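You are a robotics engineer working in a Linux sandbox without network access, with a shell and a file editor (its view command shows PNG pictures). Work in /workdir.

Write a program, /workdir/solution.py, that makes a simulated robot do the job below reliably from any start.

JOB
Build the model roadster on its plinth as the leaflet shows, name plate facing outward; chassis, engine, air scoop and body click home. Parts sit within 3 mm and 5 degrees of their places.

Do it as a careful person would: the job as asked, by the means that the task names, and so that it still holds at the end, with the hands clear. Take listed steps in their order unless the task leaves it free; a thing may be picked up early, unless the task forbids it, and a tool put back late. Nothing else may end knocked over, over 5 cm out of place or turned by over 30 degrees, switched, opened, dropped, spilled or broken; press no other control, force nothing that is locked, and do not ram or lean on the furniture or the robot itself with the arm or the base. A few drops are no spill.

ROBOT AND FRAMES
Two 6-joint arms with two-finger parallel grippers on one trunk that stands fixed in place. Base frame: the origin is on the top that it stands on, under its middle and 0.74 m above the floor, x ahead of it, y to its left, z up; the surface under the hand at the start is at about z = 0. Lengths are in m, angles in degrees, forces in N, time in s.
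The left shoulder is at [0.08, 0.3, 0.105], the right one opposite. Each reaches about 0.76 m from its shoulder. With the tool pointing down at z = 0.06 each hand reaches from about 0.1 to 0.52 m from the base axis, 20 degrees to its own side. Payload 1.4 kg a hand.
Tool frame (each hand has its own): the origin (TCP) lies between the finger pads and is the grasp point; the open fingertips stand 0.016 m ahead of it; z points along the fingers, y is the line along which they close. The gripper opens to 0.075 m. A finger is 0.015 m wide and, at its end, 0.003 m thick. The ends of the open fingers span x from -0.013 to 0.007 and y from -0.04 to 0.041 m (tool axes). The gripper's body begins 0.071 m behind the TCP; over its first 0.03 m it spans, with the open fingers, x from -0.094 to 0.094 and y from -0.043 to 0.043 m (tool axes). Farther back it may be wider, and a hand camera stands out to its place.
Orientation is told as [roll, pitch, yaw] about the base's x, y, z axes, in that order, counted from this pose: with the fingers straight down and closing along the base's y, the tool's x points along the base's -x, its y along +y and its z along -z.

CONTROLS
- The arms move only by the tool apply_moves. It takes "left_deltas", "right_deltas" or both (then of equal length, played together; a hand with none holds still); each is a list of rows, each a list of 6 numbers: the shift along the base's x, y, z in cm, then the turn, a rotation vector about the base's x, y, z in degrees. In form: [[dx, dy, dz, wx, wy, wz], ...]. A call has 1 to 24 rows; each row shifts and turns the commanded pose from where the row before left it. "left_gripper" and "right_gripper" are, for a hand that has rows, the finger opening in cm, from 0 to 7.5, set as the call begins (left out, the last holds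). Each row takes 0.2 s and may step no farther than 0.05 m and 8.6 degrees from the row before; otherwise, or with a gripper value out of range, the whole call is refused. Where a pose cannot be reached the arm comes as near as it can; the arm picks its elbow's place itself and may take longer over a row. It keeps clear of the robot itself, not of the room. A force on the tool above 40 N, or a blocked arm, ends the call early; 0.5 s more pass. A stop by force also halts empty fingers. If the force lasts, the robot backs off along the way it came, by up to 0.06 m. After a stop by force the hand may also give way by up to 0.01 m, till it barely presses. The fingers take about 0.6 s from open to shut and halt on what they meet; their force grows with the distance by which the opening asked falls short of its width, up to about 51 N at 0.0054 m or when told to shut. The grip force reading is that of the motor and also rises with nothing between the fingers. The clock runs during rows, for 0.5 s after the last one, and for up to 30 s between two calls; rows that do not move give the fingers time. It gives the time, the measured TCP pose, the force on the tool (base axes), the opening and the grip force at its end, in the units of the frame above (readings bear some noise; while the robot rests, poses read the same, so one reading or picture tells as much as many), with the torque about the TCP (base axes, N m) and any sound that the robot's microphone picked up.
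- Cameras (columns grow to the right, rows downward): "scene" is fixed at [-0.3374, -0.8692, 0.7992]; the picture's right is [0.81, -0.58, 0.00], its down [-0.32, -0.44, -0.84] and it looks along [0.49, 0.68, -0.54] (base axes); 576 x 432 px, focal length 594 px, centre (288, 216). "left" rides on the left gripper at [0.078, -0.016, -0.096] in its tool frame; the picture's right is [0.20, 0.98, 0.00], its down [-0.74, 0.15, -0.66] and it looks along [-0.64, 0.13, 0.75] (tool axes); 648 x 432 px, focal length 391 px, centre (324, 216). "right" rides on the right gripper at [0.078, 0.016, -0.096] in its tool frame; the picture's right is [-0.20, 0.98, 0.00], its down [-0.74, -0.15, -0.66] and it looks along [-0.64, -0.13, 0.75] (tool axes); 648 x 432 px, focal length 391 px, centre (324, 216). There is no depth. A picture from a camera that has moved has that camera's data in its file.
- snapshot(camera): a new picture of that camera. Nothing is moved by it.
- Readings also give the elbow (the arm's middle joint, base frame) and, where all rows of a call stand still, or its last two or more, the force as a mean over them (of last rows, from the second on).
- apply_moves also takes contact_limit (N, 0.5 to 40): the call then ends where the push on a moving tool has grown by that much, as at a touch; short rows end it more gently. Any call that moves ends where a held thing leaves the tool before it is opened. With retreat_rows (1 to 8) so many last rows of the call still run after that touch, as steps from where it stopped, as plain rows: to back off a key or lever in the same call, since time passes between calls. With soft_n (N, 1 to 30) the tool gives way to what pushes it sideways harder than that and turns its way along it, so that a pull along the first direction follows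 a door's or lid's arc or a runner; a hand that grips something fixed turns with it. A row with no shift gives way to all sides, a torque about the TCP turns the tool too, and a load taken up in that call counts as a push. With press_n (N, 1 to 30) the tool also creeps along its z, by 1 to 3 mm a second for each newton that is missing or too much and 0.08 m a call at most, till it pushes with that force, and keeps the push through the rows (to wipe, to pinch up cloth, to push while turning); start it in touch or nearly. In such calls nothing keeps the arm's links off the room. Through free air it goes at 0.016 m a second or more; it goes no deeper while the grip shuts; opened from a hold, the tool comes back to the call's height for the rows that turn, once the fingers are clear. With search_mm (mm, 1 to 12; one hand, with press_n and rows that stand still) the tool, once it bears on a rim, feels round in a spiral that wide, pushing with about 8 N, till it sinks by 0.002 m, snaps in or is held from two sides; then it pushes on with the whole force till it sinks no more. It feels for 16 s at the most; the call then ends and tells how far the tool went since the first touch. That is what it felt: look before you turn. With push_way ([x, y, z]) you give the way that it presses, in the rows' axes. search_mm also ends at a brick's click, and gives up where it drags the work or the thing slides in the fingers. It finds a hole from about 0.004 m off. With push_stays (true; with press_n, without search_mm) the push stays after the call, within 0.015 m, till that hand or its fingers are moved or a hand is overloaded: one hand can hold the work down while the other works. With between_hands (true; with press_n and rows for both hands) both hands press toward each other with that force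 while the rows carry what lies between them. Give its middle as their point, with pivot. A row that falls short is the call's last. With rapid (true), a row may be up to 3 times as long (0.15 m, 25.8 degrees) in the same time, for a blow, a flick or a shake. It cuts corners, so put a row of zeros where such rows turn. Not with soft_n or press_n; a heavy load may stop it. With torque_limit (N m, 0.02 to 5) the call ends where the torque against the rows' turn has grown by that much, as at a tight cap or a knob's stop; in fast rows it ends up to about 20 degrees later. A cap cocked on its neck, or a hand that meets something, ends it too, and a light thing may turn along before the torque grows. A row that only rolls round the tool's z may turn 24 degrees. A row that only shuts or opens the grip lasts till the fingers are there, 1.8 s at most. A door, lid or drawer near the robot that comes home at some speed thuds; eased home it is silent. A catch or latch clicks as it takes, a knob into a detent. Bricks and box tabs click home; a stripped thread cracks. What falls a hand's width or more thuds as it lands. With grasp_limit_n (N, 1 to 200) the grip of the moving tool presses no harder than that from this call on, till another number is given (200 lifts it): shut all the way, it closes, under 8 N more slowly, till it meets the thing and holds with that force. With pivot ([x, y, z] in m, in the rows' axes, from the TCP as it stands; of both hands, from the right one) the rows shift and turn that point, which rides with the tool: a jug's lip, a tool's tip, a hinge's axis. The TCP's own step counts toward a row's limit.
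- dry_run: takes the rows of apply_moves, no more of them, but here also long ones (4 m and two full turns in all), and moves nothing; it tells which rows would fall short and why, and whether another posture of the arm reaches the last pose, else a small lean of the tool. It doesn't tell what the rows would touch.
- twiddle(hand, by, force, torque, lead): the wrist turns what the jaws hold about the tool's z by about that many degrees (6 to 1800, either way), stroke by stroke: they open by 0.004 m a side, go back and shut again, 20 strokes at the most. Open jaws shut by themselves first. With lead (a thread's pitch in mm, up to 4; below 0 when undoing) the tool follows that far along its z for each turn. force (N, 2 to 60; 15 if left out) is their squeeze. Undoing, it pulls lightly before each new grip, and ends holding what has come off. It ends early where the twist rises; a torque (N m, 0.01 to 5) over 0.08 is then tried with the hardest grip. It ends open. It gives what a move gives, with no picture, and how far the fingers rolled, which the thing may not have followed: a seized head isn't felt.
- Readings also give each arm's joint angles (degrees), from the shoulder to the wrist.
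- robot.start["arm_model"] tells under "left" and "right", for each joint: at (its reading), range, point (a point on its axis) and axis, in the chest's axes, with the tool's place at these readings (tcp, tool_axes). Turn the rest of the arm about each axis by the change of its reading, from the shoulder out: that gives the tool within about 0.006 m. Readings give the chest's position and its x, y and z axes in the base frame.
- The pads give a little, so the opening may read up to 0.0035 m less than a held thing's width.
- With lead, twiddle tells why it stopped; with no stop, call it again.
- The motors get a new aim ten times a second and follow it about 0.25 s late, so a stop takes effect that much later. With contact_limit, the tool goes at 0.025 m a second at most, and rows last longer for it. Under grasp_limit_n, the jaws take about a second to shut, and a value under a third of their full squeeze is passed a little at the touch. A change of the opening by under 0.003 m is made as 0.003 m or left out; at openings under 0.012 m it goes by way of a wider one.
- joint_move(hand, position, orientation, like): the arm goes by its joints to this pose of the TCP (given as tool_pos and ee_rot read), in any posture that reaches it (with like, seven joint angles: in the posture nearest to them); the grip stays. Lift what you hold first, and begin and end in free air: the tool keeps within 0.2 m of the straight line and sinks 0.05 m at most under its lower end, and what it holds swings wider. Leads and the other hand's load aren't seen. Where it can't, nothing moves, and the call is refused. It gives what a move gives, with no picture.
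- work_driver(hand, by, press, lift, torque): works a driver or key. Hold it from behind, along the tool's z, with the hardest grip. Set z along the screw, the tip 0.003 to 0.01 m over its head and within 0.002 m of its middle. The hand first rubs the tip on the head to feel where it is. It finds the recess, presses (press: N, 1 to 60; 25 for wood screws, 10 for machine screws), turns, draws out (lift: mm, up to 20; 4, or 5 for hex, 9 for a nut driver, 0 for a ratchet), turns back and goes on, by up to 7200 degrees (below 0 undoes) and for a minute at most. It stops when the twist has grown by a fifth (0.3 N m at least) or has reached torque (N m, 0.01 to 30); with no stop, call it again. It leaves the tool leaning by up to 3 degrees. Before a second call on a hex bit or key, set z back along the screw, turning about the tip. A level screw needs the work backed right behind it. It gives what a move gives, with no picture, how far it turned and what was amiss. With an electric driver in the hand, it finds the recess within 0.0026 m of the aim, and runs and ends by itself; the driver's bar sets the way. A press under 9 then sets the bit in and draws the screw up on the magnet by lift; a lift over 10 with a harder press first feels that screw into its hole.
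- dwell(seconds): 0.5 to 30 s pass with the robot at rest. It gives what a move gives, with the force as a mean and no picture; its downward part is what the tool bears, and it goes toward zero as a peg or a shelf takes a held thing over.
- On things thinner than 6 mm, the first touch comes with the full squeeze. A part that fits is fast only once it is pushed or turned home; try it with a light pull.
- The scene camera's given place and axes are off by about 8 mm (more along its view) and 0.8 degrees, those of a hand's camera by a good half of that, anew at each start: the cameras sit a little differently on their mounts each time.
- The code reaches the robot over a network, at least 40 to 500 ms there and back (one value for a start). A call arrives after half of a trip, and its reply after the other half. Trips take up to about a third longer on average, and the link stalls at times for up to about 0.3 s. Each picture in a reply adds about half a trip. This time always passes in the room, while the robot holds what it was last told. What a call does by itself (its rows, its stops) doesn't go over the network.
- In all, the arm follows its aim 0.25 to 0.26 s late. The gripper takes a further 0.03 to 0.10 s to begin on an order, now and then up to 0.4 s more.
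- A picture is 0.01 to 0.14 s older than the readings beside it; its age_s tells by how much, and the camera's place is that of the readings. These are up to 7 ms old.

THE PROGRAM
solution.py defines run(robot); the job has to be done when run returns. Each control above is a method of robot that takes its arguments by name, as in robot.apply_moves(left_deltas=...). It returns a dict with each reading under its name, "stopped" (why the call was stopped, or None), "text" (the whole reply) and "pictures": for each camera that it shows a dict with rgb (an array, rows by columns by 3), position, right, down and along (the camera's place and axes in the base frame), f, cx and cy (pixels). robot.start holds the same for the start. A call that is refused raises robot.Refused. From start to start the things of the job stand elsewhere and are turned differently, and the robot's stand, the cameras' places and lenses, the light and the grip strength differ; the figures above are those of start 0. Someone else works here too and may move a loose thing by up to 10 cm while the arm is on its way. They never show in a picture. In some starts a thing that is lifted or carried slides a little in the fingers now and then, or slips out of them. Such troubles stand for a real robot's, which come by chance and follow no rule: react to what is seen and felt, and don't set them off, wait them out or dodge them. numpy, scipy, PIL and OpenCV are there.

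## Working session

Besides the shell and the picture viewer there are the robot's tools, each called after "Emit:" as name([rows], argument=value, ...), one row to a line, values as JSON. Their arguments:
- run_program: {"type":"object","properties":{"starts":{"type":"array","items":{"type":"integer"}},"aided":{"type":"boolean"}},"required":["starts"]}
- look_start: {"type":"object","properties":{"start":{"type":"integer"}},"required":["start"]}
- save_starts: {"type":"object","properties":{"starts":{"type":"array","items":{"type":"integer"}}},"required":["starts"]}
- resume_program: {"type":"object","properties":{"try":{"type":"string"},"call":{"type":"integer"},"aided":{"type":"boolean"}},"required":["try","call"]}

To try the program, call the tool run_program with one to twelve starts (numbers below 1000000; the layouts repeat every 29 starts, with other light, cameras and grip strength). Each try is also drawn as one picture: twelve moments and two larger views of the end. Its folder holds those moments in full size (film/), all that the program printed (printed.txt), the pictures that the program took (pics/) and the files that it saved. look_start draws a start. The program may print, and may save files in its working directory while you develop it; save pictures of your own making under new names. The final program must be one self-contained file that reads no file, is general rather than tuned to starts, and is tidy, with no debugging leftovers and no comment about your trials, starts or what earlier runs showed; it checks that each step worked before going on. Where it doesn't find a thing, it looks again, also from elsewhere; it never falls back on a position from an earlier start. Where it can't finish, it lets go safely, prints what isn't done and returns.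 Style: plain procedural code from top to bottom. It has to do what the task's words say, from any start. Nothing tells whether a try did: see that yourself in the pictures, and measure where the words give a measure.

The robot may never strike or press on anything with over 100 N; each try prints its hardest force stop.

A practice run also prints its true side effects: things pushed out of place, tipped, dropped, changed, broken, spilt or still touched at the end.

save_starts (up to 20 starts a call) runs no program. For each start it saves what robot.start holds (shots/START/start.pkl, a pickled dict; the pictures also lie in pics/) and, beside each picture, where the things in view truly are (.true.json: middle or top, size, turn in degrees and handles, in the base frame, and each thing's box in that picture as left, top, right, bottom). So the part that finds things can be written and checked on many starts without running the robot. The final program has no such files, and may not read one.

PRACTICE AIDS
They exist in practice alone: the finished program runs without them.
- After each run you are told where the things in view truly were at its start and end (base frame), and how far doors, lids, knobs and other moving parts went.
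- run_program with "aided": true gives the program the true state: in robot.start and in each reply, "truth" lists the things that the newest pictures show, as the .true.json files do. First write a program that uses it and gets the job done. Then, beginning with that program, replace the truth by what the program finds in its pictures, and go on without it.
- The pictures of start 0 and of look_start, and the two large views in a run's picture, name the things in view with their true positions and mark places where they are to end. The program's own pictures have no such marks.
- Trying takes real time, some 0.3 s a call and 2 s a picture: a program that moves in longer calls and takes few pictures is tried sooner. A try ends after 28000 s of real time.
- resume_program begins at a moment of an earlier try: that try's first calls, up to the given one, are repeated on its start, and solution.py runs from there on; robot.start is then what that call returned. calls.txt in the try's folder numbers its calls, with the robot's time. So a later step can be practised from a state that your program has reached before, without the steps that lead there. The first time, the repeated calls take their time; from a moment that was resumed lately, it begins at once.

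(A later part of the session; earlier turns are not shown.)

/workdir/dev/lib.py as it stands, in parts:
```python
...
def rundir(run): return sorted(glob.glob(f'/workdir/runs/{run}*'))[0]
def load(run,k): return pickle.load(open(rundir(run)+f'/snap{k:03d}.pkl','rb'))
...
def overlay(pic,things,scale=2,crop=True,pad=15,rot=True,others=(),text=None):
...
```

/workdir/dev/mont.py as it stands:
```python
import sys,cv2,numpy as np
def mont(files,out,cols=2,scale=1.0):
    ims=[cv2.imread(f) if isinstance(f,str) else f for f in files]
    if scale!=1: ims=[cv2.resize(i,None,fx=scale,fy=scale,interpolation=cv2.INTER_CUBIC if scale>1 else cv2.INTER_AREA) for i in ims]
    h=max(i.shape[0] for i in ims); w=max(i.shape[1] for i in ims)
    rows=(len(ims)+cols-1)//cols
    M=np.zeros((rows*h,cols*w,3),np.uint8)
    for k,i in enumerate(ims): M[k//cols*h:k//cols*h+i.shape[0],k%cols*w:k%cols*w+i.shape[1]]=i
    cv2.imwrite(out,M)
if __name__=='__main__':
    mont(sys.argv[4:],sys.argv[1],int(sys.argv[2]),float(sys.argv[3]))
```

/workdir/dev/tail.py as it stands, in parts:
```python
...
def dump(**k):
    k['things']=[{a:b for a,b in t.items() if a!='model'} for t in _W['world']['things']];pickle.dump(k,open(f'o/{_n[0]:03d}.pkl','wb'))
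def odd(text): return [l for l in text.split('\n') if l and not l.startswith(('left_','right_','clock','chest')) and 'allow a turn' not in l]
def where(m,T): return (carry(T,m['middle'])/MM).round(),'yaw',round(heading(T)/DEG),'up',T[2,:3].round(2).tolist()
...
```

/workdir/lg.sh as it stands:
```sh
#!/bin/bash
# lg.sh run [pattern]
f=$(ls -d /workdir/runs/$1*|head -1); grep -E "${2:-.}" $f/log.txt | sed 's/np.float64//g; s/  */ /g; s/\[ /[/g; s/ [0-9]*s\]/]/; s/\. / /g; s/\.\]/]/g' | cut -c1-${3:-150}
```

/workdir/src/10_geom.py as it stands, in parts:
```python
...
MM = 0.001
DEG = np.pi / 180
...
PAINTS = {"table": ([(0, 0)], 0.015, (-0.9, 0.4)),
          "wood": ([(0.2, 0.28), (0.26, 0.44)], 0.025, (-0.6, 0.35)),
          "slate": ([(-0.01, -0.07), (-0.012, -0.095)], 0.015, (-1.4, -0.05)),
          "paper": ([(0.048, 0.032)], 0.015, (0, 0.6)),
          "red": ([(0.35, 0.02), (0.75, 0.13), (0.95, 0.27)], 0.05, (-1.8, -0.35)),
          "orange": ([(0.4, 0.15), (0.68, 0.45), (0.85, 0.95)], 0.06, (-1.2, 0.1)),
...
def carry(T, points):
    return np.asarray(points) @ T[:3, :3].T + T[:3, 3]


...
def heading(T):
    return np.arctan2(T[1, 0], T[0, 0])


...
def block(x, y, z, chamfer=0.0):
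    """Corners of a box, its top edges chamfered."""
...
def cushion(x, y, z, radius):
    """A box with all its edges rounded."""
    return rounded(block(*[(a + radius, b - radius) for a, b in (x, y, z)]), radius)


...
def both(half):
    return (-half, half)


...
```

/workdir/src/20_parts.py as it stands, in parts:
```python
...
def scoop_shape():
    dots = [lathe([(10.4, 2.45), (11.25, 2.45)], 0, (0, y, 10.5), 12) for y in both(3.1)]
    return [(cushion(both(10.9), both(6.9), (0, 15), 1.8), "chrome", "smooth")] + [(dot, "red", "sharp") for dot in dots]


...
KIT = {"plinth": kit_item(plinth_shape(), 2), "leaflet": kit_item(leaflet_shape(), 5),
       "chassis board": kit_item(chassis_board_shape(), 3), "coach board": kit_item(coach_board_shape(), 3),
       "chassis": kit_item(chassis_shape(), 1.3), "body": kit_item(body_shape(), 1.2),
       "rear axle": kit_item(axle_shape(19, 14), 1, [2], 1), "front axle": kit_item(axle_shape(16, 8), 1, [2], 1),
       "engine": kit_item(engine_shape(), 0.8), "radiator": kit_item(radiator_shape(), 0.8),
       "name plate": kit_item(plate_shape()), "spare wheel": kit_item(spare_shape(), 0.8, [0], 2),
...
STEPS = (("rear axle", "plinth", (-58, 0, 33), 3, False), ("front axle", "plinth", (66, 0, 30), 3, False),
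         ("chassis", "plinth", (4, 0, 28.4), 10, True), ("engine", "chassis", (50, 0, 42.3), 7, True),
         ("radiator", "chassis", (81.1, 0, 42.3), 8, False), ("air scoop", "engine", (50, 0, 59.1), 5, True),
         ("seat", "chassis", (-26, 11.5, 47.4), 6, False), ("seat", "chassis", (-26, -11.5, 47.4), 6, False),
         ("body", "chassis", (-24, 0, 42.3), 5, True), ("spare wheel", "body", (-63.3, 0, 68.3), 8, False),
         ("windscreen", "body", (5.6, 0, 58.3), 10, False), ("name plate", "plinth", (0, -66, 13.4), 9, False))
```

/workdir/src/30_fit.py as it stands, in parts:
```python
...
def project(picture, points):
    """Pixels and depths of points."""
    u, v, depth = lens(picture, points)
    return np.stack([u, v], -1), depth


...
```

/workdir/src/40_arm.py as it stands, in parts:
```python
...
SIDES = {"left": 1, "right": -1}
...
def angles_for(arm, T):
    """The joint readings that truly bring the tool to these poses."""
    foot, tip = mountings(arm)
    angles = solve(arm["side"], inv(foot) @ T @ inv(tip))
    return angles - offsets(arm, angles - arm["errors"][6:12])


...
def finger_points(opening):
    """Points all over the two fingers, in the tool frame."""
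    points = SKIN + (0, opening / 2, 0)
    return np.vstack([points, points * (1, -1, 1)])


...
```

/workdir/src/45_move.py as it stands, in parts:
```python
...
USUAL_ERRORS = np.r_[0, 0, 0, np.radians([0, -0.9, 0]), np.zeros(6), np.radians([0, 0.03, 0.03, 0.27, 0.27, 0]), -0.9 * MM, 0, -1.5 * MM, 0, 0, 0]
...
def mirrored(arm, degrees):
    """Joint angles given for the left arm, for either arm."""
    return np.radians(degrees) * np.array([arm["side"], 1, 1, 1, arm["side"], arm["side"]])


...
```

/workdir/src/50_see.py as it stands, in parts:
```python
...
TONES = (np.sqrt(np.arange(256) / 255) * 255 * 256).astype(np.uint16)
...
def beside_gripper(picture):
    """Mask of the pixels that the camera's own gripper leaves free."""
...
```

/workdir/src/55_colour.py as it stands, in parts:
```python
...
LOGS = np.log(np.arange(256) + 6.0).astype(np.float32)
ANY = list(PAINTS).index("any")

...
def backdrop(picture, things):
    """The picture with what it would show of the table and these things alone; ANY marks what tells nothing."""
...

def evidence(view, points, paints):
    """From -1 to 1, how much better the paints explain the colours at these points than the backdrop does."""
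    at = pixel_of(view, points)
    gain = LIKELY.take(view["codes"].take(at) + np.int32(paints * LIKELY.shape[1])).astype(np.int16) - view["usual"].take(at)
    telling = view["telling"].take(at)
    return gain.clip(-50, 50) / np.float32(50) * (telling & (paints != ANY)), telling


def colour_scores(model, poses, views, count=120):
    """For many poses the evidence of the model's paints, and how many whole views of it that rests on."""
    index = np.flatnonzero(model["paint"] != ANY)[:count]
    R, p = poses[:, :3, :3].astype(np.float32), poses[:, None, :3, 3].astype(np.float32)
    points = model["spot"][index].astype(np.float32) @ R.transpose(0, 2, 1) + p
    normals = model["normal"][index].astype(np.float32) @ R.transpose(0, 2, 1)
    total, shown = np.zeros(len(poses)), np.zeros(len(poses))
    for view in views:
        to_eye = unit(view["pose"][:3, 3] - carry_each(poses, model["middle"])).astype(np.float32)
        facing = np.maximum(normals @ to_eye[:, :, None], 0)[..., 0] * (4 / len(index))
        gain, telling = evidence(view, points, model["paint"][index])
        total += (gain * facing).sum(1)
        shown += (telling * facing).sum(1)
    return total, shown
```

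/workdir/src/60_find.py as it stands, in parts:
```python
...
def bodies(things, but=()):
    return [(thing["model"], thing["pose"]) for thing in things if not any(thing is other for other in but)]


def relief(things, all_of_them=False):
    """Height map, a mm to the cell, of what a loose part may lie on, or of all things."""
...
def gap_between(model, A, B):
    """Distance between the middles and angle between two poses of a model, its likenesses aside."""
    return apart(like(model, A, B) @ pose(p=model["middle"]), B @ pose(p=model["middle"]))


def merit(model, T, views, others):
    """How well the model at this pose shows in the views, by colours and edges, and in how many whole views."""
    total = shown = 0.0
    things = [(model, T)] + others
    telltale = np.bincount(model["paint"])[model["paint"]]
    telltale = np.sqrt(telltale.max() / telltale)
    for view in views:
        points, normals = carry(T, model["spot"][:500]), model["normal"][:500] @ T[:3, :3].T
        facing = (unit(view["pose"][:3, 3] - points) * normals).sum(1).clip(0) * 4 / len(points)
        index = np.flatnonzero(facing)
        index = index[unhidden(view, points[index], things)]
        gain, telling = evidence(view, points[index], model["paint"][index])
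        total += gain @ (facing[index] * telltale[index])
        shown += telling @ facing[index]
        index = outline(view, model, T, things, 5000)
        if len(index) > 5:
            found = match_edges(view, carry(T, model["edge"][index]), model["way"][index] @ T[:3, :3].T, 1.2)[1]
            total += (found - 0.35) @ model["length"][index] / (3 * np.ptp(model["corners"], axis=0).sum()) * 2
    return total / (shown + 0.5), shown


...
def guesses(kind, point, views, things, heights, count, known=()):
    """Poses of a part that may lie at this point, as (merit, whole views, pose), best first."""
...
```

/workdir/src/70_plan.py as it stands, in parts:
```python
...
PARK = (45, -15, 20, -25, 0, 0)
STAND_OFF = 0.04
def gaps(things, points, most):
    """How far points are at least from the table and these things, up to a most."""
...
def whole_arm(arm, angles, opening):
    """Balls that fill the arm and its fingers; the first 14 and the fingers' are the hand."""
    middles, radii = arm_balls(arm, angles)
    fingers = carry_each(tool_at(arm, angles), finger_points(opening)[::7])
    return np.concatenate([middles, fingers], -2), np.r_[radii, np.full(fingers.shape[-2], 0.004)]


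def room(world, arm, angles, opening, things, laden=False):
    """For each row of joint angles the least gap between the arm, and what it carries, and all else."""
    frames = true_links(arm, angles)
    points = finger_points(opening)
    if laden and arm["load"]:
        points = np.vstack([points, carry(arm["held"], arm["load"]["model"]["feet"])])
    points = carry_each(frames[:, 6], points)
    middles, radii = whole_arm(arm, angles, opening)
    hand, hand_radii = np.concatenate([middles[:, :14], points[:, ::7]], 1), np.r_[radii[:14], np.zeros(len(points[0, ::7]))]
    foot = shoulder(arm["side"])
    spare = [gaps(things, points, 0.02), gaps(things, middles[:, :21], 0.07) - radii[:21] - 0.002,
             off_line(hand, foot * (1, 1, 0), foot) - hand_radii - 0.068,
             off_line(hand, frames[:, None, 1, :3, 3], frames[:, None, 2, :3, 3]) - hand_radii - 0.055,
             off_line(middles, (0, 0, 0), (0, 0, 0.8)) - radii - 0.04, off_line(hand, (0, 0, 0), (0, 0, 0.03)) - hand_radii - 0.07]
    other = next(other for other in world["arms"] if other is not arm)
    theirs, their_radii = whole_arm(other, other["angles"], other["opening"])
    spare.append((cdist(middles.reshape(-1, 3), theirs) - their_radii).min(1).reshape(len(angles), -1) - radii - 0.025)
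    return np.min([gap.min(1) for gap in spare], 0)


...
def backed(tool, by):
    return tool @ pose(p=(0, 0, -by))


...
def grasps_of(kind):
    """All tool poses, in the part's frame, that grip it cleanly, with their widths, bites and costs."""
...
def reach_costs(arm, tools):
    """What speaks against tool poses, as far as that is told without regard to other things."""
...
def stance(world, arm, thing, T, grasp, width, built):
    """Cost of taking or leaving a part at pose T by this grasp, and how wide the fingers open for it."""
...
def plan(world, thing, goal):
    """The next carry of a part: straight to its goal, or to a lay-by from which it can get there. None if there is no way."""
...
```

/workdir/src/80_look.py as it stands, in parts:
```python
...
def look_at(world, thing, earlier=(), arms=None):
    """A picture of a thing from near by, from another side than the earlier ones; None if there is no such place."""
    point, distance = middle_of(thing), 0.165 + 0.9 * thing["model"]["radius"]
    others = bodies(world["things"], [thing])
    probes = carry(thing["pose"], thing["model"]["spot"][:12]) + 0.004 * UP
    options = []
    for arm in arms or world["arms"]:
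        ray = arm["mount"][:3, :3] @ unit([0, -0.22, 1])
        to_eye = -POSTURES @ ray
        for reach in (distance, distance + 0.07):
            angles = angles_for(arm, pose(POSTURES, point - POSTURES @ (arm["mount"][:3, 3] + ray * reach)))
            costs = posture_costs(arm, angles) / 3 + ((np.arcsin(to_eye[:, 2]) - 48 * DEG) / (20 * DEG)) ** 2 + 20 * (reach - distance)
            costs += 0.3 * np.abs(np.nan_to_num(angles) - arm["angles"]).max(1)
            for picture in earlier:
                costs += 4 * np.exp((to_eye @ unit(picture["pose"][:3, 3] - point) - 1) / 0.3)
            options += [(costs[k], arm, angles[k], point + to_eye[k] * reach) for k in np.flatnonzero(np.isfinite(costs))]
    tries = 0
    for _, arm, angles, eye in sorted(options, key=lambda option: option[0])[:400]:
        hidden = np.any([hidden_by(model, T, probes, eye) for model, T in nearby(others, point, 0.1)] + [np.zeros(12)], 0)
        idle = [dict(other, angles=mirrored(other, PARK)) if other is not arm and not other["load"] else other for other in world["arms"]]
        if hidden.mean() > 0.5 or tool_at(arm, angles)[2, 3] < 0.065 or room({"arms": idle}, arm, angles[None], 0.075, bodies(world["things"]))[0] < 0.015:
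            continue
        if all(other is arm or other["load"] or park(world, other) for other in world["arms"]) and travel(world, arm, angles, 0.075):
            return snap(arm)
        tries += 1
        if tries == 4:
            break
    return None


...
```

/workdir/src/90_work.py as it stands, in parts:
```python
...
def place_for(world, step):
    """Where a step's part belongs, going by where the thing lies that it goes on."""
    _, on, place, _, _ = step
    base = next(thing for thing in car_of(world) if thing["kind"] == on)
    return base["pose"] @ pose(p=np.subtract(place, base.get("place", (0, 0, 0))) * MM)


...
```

```bash
cd /workdir/runs/016_start0/o; python /workdir/dev/mont.py /tmp/m.png 4 0.9 049.jpg 050.jpg 051.jpg 053.jpg 059.jpg 065.jpg 068.jpg 067.jpg; python /workdir/dev/mont.py /tmp/m2.png 1 1 048.jpg 054.jpg
```

```text
(no output)
```

View /tmp/m.png

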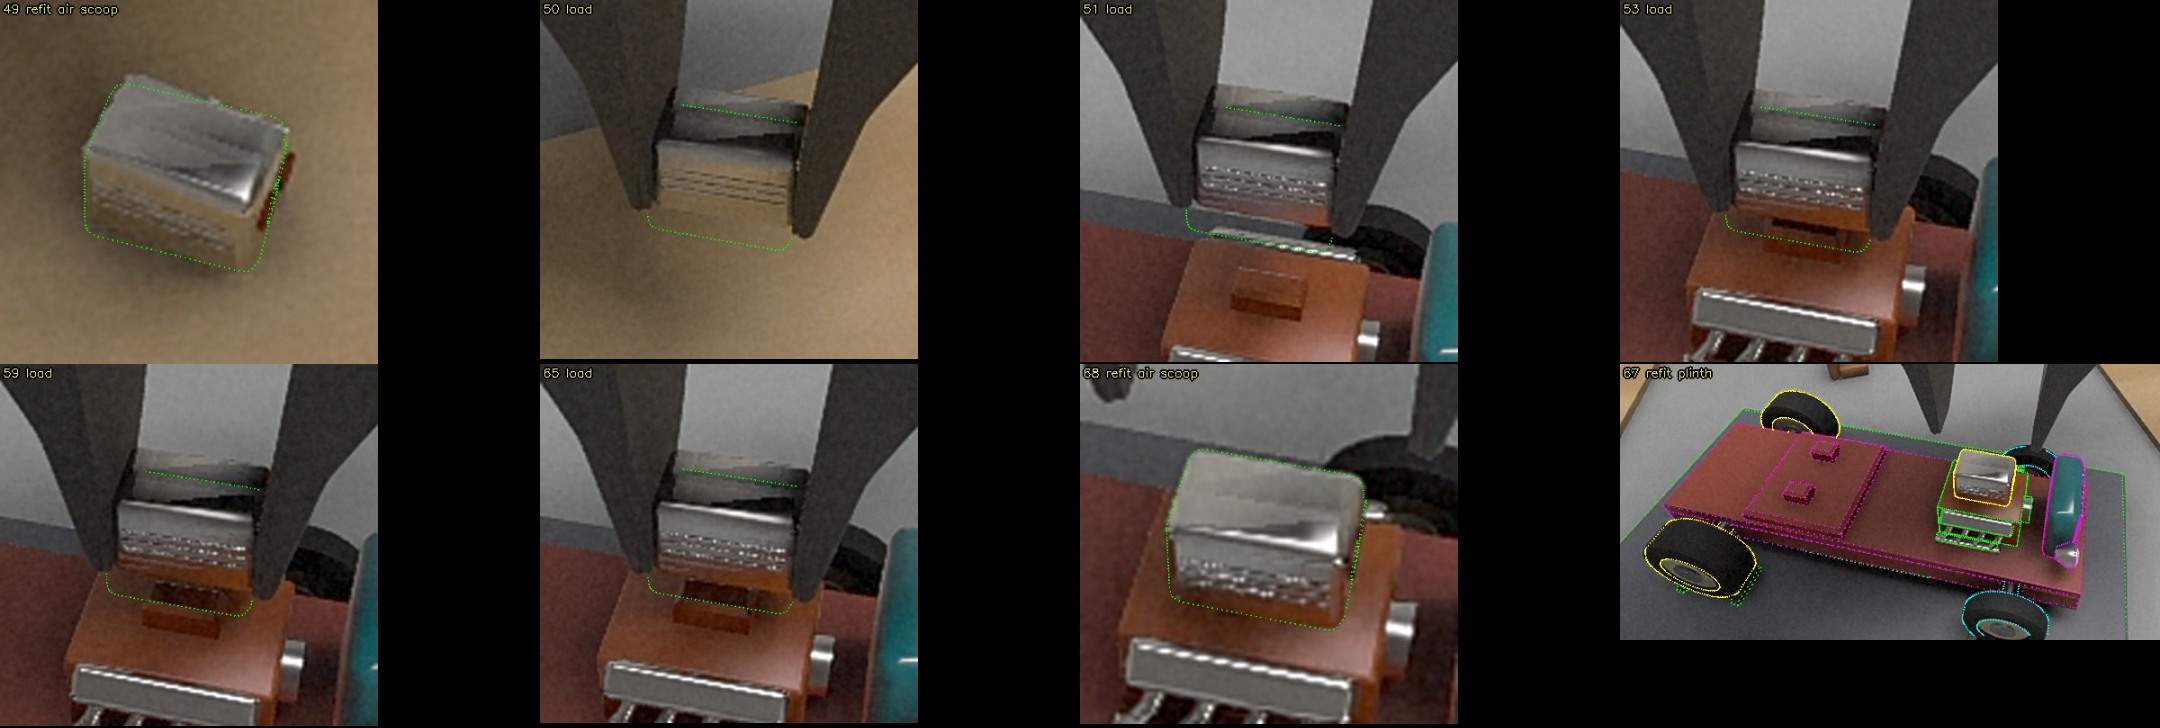

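View /tmp/m2.png

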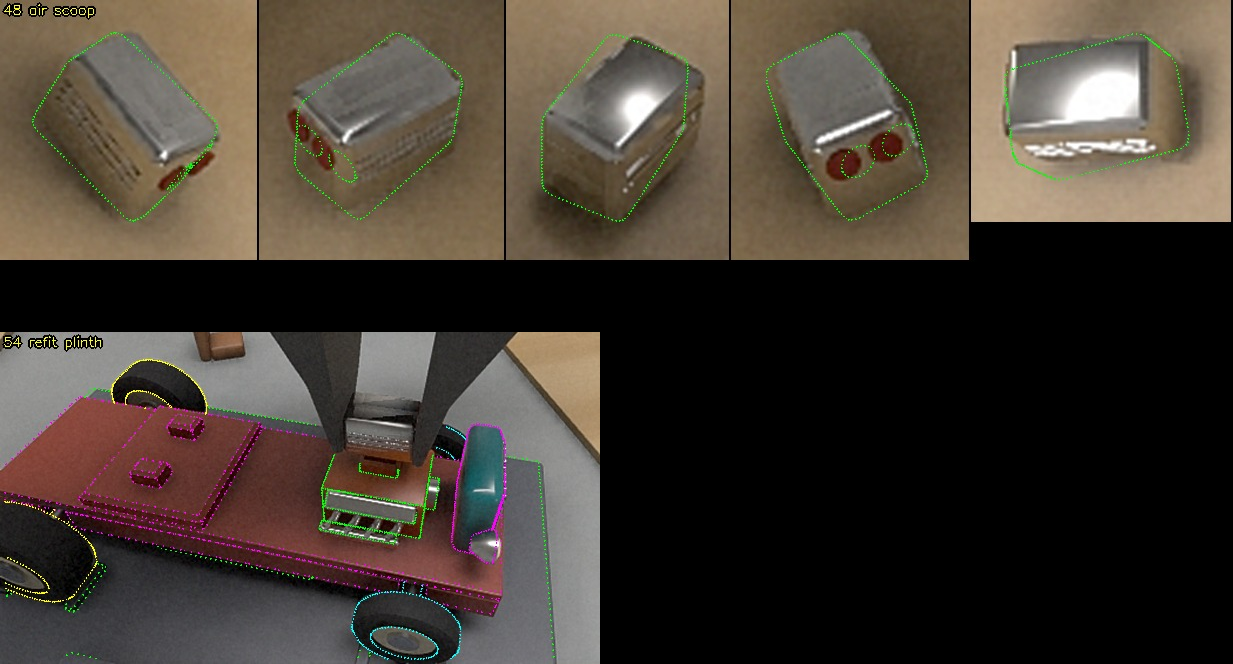

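```bash
cd /workdir; cat >> dev/lib.py <<'EOF'
def note(*a): pass
def restore(run,n):
    d=pickle.load(open(rundir(run)+f'/o/{n:03d}.pkl','rb'));things=[dict(t,model=KIT[t['kind']]) for t in d['things']]
    arms={h:dict(hand=h,side=s,errors=USUAL_ERRORS,opening=.075,load=None,barred=[],bias=np.zeros(6)) for h,s in SIDES.items()}
    for h,e in d.get('errors',{}).items(): arms[h]['errors']=e
    for a in arms.values(): a['angles']=a['aim']=mirrored(a,PARK)
    pics=[]
    for p in d['pics']:
        a=arms[p['hand']];a.update(grey=p['grey'],mount=p['mount']);rgb=cv2.imdecode(p['rgb'],1)
        q=dict(p,arm=a,rgb=rgb,grain=1.0,tone=cv2.GaussianBlur(TONES[rgb],(0,0),0.6),cam=p['hand']);q['free']=beside_gripper(q);pics.append(q)
    return d,dict(arms=list(arms.values()),things=things,plinth=things[2]),pics
EOF
sed -i "s/    k\['things'\]=\[{a:b/    k['errors']={a['hand']:a['errors'] for a in _W['world']['arms']};k['things']=[{a:b/" dev/tail.py
cat > dev/p5.py <<'EOF'
from lib import *
import time
run_,n=sys.argv[1],int(sys.argv[2]);d,w,pics=restore(run_,n)
th=[t for t in w['things'] if t['kind']==d['kind'] and not t['built']][0];th['pose']=d['T']
step=[s for s in STEPS if s[0]==d['kind']][-1];goal=place_for(w,step)
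G,W,B,C=grasps_of(th['kind'])
print(len(G))
for nm,T,built in(('src',th['pose'],False),('goal',goal,True)):
  for arm in w['arms']:
    c=reach_costs(arm,T@G);idx=np.flatnonzero(np.isfinite(c))
    out=[]
    for g in idx[np.argsort(c[idx])][:7]:
        tool=T@G[g];things=bodies(w['things'],[th]);coming=angles_for(arm,np.array([backed(tool,by) for by in np.linspace(0,STAND_OFF,5)]))
        op=min(W[g]+(.006 if built else .009),.075)
        P=carry(tool,finger_points(op));gs={t['kind']:round(float(gaps([(t['model'],t['pose'])],P,.02).min()/MM),1) for t in w['things'] if t is not th}
        k=min(gs,key=gs.get)
        out.append(f"g{g} c{c[g]:.1f} st{stance(w,arm,th,T,G[g],W[g],built)[0]:.1f} room{room(w,arm,coming,op,things).min()/MM:.1f} {k[:5]}{gs[k]}")
    print(nm,arm['hand'],len(idx),' | '.join(out))
t=time.time();leg=plan(w,th,goal);print(leg and (leg['arm']['hand'],leg['final'],leg['cost']),time.time()-t)
EOF
cd dev; export OMP_NUM_THREADS=1; python p5.py 016_start0 89 & python p5.py 016_start5 19; wait
```

```text
192
src left 0 
src right 26 g72 c0.1 st0.0 room8.3 coach8.3 | g168 c0.1 st0.0 room7.1 coach10.4 | g167 c0.1 st0.0 room9.9 coach9.9 | g71 c0.1 st0.0 room7.9 coach7.9 | g73 c0.2 st0.0 room3.7 coach7.7 | g169 c0.2 stinf room-5.7 coach9.8 | g166 c0.2 st0.0 room9.6 coach9.6
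goal left 43 g24 c0.1 st0.0 room8.0 chass8.0 | g120 c0.1 st0.1 room10.0 chass10.0 | g121 c0.1 st0.6 room9.5 chass9.5 | g25 c0.1 st0.4 room7.6 chass7.6 | g71 c0.2 st0.1 room7.6 chass7.6 | g119 c0.2 st0.0 room9.4 chass9.4 | g23 c0.2 st0.0 room7.4 chass7.4
goal right 18 g168 c0.1 st1.6 room10.0 chass10.0 | g72 c0.2 stinf room8.0 chass8.0 | g169 c0.2 st0.0 room9.4 chass9.4 | g73 c0.2 st0.0 room7.4 chass7.4 | g74 c0.5 st0.0 room6.9 chass6.9 | g170 c0.5 st0.0 room8.8 chass8.8 | g171 c1.0 st0.0 room8.3 chass8.4
('right', np.True_, np.float32(0.43884903)) 0.15622234344482422
384
src left 76 g72 c0.1 st0.0 room4.8 chass4.8 | g168 c0.1 st0.0 room8.3 chass8.3 | g264 c0.1 st0.0 room5.4 chass5.4 | g360 c0.1 st0.0 room5.3 chass5.3 | g217 c0.1 st0.0 room5.1 chass5.1 | g313 c0.1 st0.0 room5.0 chass5.0 | g121 c0.1 st0.0 room8.0 chass8.0
src right 6 g307 c2.9 st2.3 room1.9 chass3.2 | g18 c4.2 st3.0 room1.3 chass2.7 | g306 c4.2 st2.4 room1.9 chass3.1 | g114 c4.2 st3.2 room1.1 chass5.7 | g210 c4.7 stinf room0.4 chass3.2 | g113 c5.7 stinf room-6.1 chass5.6
goal left 51 g24 c0.1 st0.0 room9.2 plint9.2 | g120 c0.1 st0.0 room9.2 plint9.2 | g312 c0.1 st0.0 room9.2 plint9.2 | g216 c0.1 st0.0 room9.2 plint9.2 | g217 c0.1 st0.4 room7.6 front7.6 | g313 c0.1 st0.1 room9.2 plint9.2 | g121 c0.1 st0.2 room9.2 plint9.2
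goal right 35 g264 c0.1 stinf room9.2 plint9.2 | g73 c0.2 st0.2 room9.2 plint9.2 | g265 c0.2 st0.0 room9.2 plint9.2 | g169 c0.2 st0.3 room9.2 plint9.2 | g361 c0.2 st1.4 room9.2 rear 9.1 | g266 c0.5 st0.0 room9.2 plint9.2 | g170 c0.5 st0.0 room9.2 plint9.2
('left', np.True_, np.float32(0.22741708)) 0.14539241790771484
```

```bash
cd /workdir; cat > dev/ed.py <<'EOF'
def sub(path, old, new):
    path='/workdir/'+path; s=open(path).read(); assert s.count(old)==1,(path,old,s.count(old)); open(path,'w').write(s.replace(old,new))
def subfn(path,name,new):
    import re
    path='/workdir/'+path; s=open(path).read(); i=s.index('def '+name+'('); m=re.search(r'\n\n\n(?=\S)|\n\n(?=[A-Z])|\Z',s[i:])
    j=i+m.start(); open(path,'w').write(s[:i]+new.strip('\n')+(s[j:] if s[j:] else '\n'))
EOF
cd dev; python - <<'EOF'
from ed import *
sub('src/70_plan.py','''def room(world, arm, angles, opening, things, laden=False):
    """For each row of joint angles the least gap between the arm, and what it carries, and all else."""''','''def room(world, arm, angles, opening, things, now=False):
    """For each row of joint angles the least gap between the arm and all else.

    That is as things are now, or else with an empty hand and the other arm parked.
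    """''')
sub('src/70_plan.py','if laden and arm["load"]:','if now and arm["load"]:')
sub('src/70_plan.py','whole_arm(other, other["angles"], other["opening"])','whole_arm(other, other["angles"] if now else mirrored(other, PARK), other["opening"])')
sub('src/80_look.py','''        idle = [dict(other, angles=mirrored(other, PARK)) if other is not arm and not other["load"] else other for other in world["arms"]]
''','')
sub('src/80_look.py','room({"arms": idle}, arm','room(world, arm')
EOF
cat > s1.py <<'EOF'
from lib import *
# gather scoop data
for r in sorted(glob.glob('/workdir/runs/01[1-9]*')):
    for f in sorted(glob.glob(r+'/o/*.pkl')):
        d=pickle.load(open(f,'rb'))
        if d.get('kind')=='air scoop' or d.get('kinds')==['air scoop']: print(r[-10:],f[-7:-4],d['tag'],len(d['pics']),end=' | ')
v=pickle.load(open('scoopviews.pkl','rb'));print(type(v),len(v),type(v[0]), v[0] if not isinstance(v[0],dict) else v[0].keys())
EOF
python s1.py 2>&1 | cut -c1-1500
```

```text
015_start0 047 inspect 3 | 015_start0 048 inspect 5 | 015_start0 049 refit 1 | 015_start0 050 load 1 | 015_start0 051 load 1 | 015_start0 053 load 1 | 015_start0 056 refit 1 | 016_start0 047 inspect 3 | 016_start0 048 inspect 5 | 016_start0 049 refit 1 | 016_start0 050 load 1 | 016_start0 051 load 1 | 016_start0 053 load 1 | 016_start0 055 load 1 | 016_start0 057 load 1 | 016_start0 059 load 1 | 016_start0 061 load 1 | 016_start0 063 load 1 | 016_start0 065 load 1 | 016_start0 068 refit 1 | <class 'list'> 8 <class 'tuple'> ('006', 34, array([[-0.715,  0.699,  0.007,  0.412],
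       [-0.699, -0.715, -0.006,  0.333],
       [ 0.001, -0.009,  1.   ,  0.011],
       [ 0.   ,  0.   ,  0.   ,  1.   ]]), array([[-0.731,  0.682,  0.   ,  0.417],
       [-0.682, -0.731, -0.   ,  0.322],
       [-0.   ,  0.   ,  1.   ,  0.007],
       [ 0.   ,  0.   ,  0.   ,  1.   ]]), np.float64(0.7262891310974203))
```

```bash
cd /workdir/dev; python - <<'EOF'
from ed import *
sub('src/20_parts.py','''    return [(cushion(both(10.9), both(6.9), (0, 15), 1.8), "chrome", "smooth")] + [(dot, "red", "sharp") for dot in dots]''','''    return [(cushion(both(10.9), both(6.9), (0, 15), 1.8), "chrome", "smooth"),
            (block(both(10.39), both(6.39), (0.51, 14.49)), "chrome", "sharp")] + [(dot, "red", "sharp") for dot in dots]''')
sub('src/55_colour.py','''ANY = list(PAINTS).index("any")''','''ANY, CHROME = map(list(PAINTS).index, ("any", "chrome"))''')
sub('src/55_colour.py','''def colour_scores(''','''def paints_facing(paints, normals):
    """Chrome shows its own colour only where it faces up; elsewhere it mirrors what is round it."""
    return np.where((paints == CHROME) & (normals[..., 2] < 0.7), ANY, paints)


def colour_scores(''')
sub('src/55_colour.py','''    total, shown = np.zeros(len(poses)), np.zeros(len(poses))
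''','''    total, shown, paints = np.zeros(len(poses)), np.zeros(len(poses)), paints_facing(model["paint"][index], normals)
''')
sub('src/55_colour.py','''evidence(view, points, model["paint"][index])''','''evidence(view, points, paints)''')
sub('src/60_find.py','''evidence(view, points[index], model["paint"][index])''','''evidence(view, points[index], paints_facing(model["paint"][index], normals[index]))''')
EOF
cat > s2.py <<'EOF'
from lib import *
ims=[]
for r,n in(('015',47),('015',48),('016_start0',47),('016_start0',48)):
    d,w,pics=restore(r,n);th=[t for t in w['things'] if t['kind']==d['kind'] and not t['built']][0];others=[t for t in w['things'] if t is not th]
    views=[backdrop(p,others) for p in pics];m=th['model']
    for rep in range(2):
        f=guesses(d['kind'],carry(d['T0'],m['middle']),views,others,relief(others),4,[d['T0']]);T=f[0][2]
        print(r,n,(carry(T,m['middle'])/MM).round(1),round(heading(T)/DEG),T[2,:3].round(2),[(round(float(a),2),int(gap_between(m,B,T)[1]/DEG)) for a,_,B in f][:7])
    if n==48: ims+=[overlay(p,[(m,T)],230,pad=10) for p in pics]
cv2.imwrite('/tmp/m.png',mont(ims,5))
EOF
python s2.py; cat mont.py | head -20
```

```text
015 47 [394.5 286.4  13.4] -124 [-0.01 -0.06  1.  ] [(0.76, 0), (0.72, 88), (0.69, 179), (0.68, 178), (0.65, 177), (0.65, 89), (0.63, 178)]
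015 47 [394.5 286.4  13.4] -124 [-0.01 -0.06  1.  ] [(0.76, 0), (0.73, 93), (0.69, 179), (0.68, 178), (0.65, 177), (0.65, 176), (0.65, 89)]
015 48 [393.9 286.6  13.6] -132 [ 0.   -0.07  1.  ] [(1.07, 0), (0.89, 179), (0.88, 92), (0.87, 87), (0.84, 179), (0.83, 178), (0.83, 179)]
015 48 [393.9 286.6  13.6] -132 [ 0.   -0.07  1.  ] [(1.07, 0), (0.9, 92), (0.89, 179), (0.87, 87), (0.86, 179), (0.83, 178), (0.83, 179)]
016_start0 47 [393.1 287.1  13.7] -133 [ 0.01 -0.02  1.  ] [(0.8, 0), (0.69, 88), (0.68, 91), (0.65, 179), (0.64, 179), (0.63, 178), (0.61, 179)]
016_start0 47 [393.  287.2  13.4] -133 [0.04 0.   1.  ] [(0.77, 0), (0.71, 90), (0.68, 85), (0.64, 178), (0.64, 179), (0.62, 178), (0.58, 179)]
016_start0 48 [393.5 286.9  14. ] -129 [ 0.01 -0.07  1.  ] [(0.96, 0), (0.84, 89), (0.8, 89), (0.8, 179), (0.78, 172), (0.78, 177), (0.76, 178)]
016_start0 48 [393.9 286.5  14.1] -131 [ 0.01 -0.04  1.  ] [(1.0, 0), (0.85, 90), (0.83, 88), (0.79, 179), (0.78, 174), (0.78, 179), (0.77, 178)]
import sys,cv2,numpy as np
def mont(files,out,cols=2,scale=1.0):
    ims=[cv2.imread(f) if isinstance(f,str) else f for f in files]
    if scale!=1: ims=[cv2.resize(i,None,fx=scale,fy=scale,interpolation=cv2.INTER_CUBIC if scale>1 else cv2.INTER_AREA) for i in ims]
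    h=max(i.shape[0] for i in ims); w=max(i.shape[1] for i in ims)
    rows=(len(ims)+cols-1)//cols
    M=np.zeros((rows*h,cols*w,3),np.uint8)
    for k,i in enumerate(ims): M[k//cols*h:k//cols*h+i.shape[0],k%cols*w:k%cols*w+i.shape[1]]=i
    cv2.imwrite(out,M)
if __name__=='__main__':
    mont(sys.argv[4:],sys.argv[1],int(sys.argv[2]),float(sys.argv[3]))Traceback (most recent call last):
  File "/workdir/dev/s2.py", line 10, in <module>
    cv2.imwrite('/tmp/m.png',mont(ims,5))
                             ~~~~^^^^^^^
  File "/workdir/dev/mont.py", line 9, in mont
    cv2.imwrite(out,M)
    ~~~~~~~~~~~^^^^^^^
cv2.error: OpenCV(4.12.0) :-1: error: (-5:Bad argument) in function 'imwrite'
> Overload resolution failed:
>  - Expected 'filename' to be a str or path-like object
>  - Expected 'filename' to be a str or path-like object
```

```bash
cd /workdir/dev; sed -i "s#cv2.imwrite('/tmp/m.png',mont(ims,5))#mont(ims,'/tmp/m.png',5)#" s2.py; python s2.py >/dev/null
```

```text
(no output)
```

View /tmp/m.png

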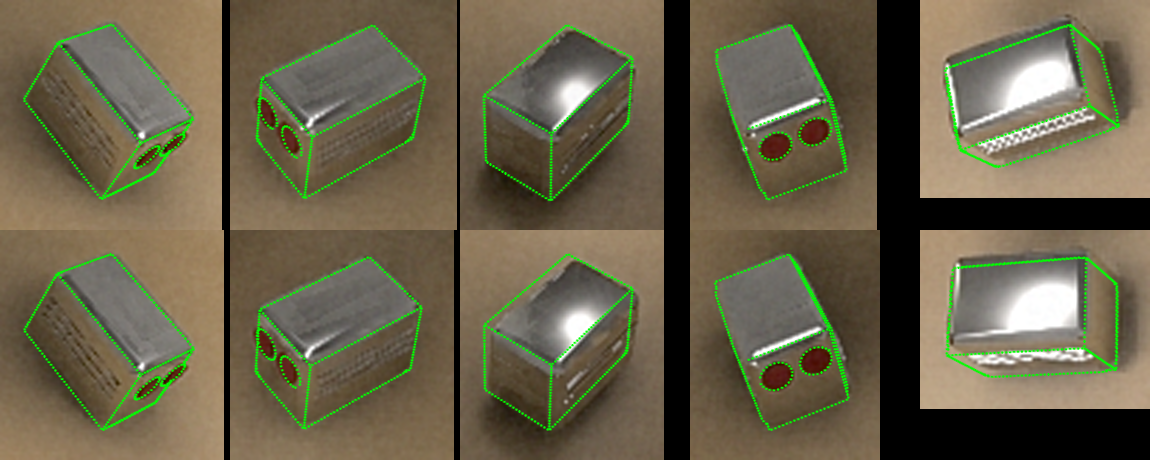

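```bash
cd /workdir/dev; ../lg.sh 016_start0 "inspect (engine|radi|seat)"; cat > s3.py <<'EOF'
from lib import *
r,n=sys.argv[1],int(sys.argv[2])
d,w,pics=restore(r,n);m=KIT[d['kind']]
ims=[overlay(p,[(m,d['T'])],300,pad=10) for p in pics]
def bare(p):
    A=project(p,carry(d['T'],m['corners']))[0];x0,y0=np.maximum(A.min(0)-10,0).astype(int);x1,y1=(A.max(0)+10).astype(int)
    im=(255*(p['rgb'][y0:y1,x0:x1,::-1]/255.)**.7).astype(np.uint8);s=300/max(im.shape[:2]);return cv2.rotate(cv2.resize(im,None,fx=s,fy=s,interpolation=cv2.INTER_CUBIC),cv2.ROTATE_180)
mont([bare(p) for p in pics]+ims,'/tmp/m.png',len(pics))
EOF
n=$(../lg.sh 016_start0 "inspect engine" | tail -1 | grep -o '#[0-9]*' | tr -d '#'); python s3.py 016_start0 $n
```

```text
[172] inspect engine #28 [434 232 18] yaw 174 up [0.0, 0.01, 1.0] [(1.92, 0), (1.89, 179), (1.46, 178), (0.95, 159), (0.72, 179), (0.72, 178), (0.69, 
[178] inspect engine #29 [434 232 18] yaw 174 up [-0.0, 0.0, 1.0] [(1.8, 0), (1.74, 179), (1.12, 17), (1.12, 16), (0.87, 175), (0.76, 179), (0.72, 89)
[221] inspect radiator #38 [414 143 16] yaw -94 up [0.01, -0.01, 1.0] [(1.05, 0), (0.94, 178), (0.64, 24), (0.58, 179), (0.56, 178), (0.52, 179)] 3.0
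[400] inspect seat #69 [363 -252 22] yaw 94 up [0.01, -0.0, 1.0] [(1.26, 0), (1.25, 2), (0.93, 178), (0.61, 177), (0.58, 179), (0.35, 179)] 2.6
[440] inspect seat #78 [401 32 16] yaw -86 up [0.01, 0.01, 1.0] [(1.26, 0), (1.1, 7), (0.86, 179), (0.84, 17), (0.57, 179), (0.53, 179), (0.36, 179)] 
```

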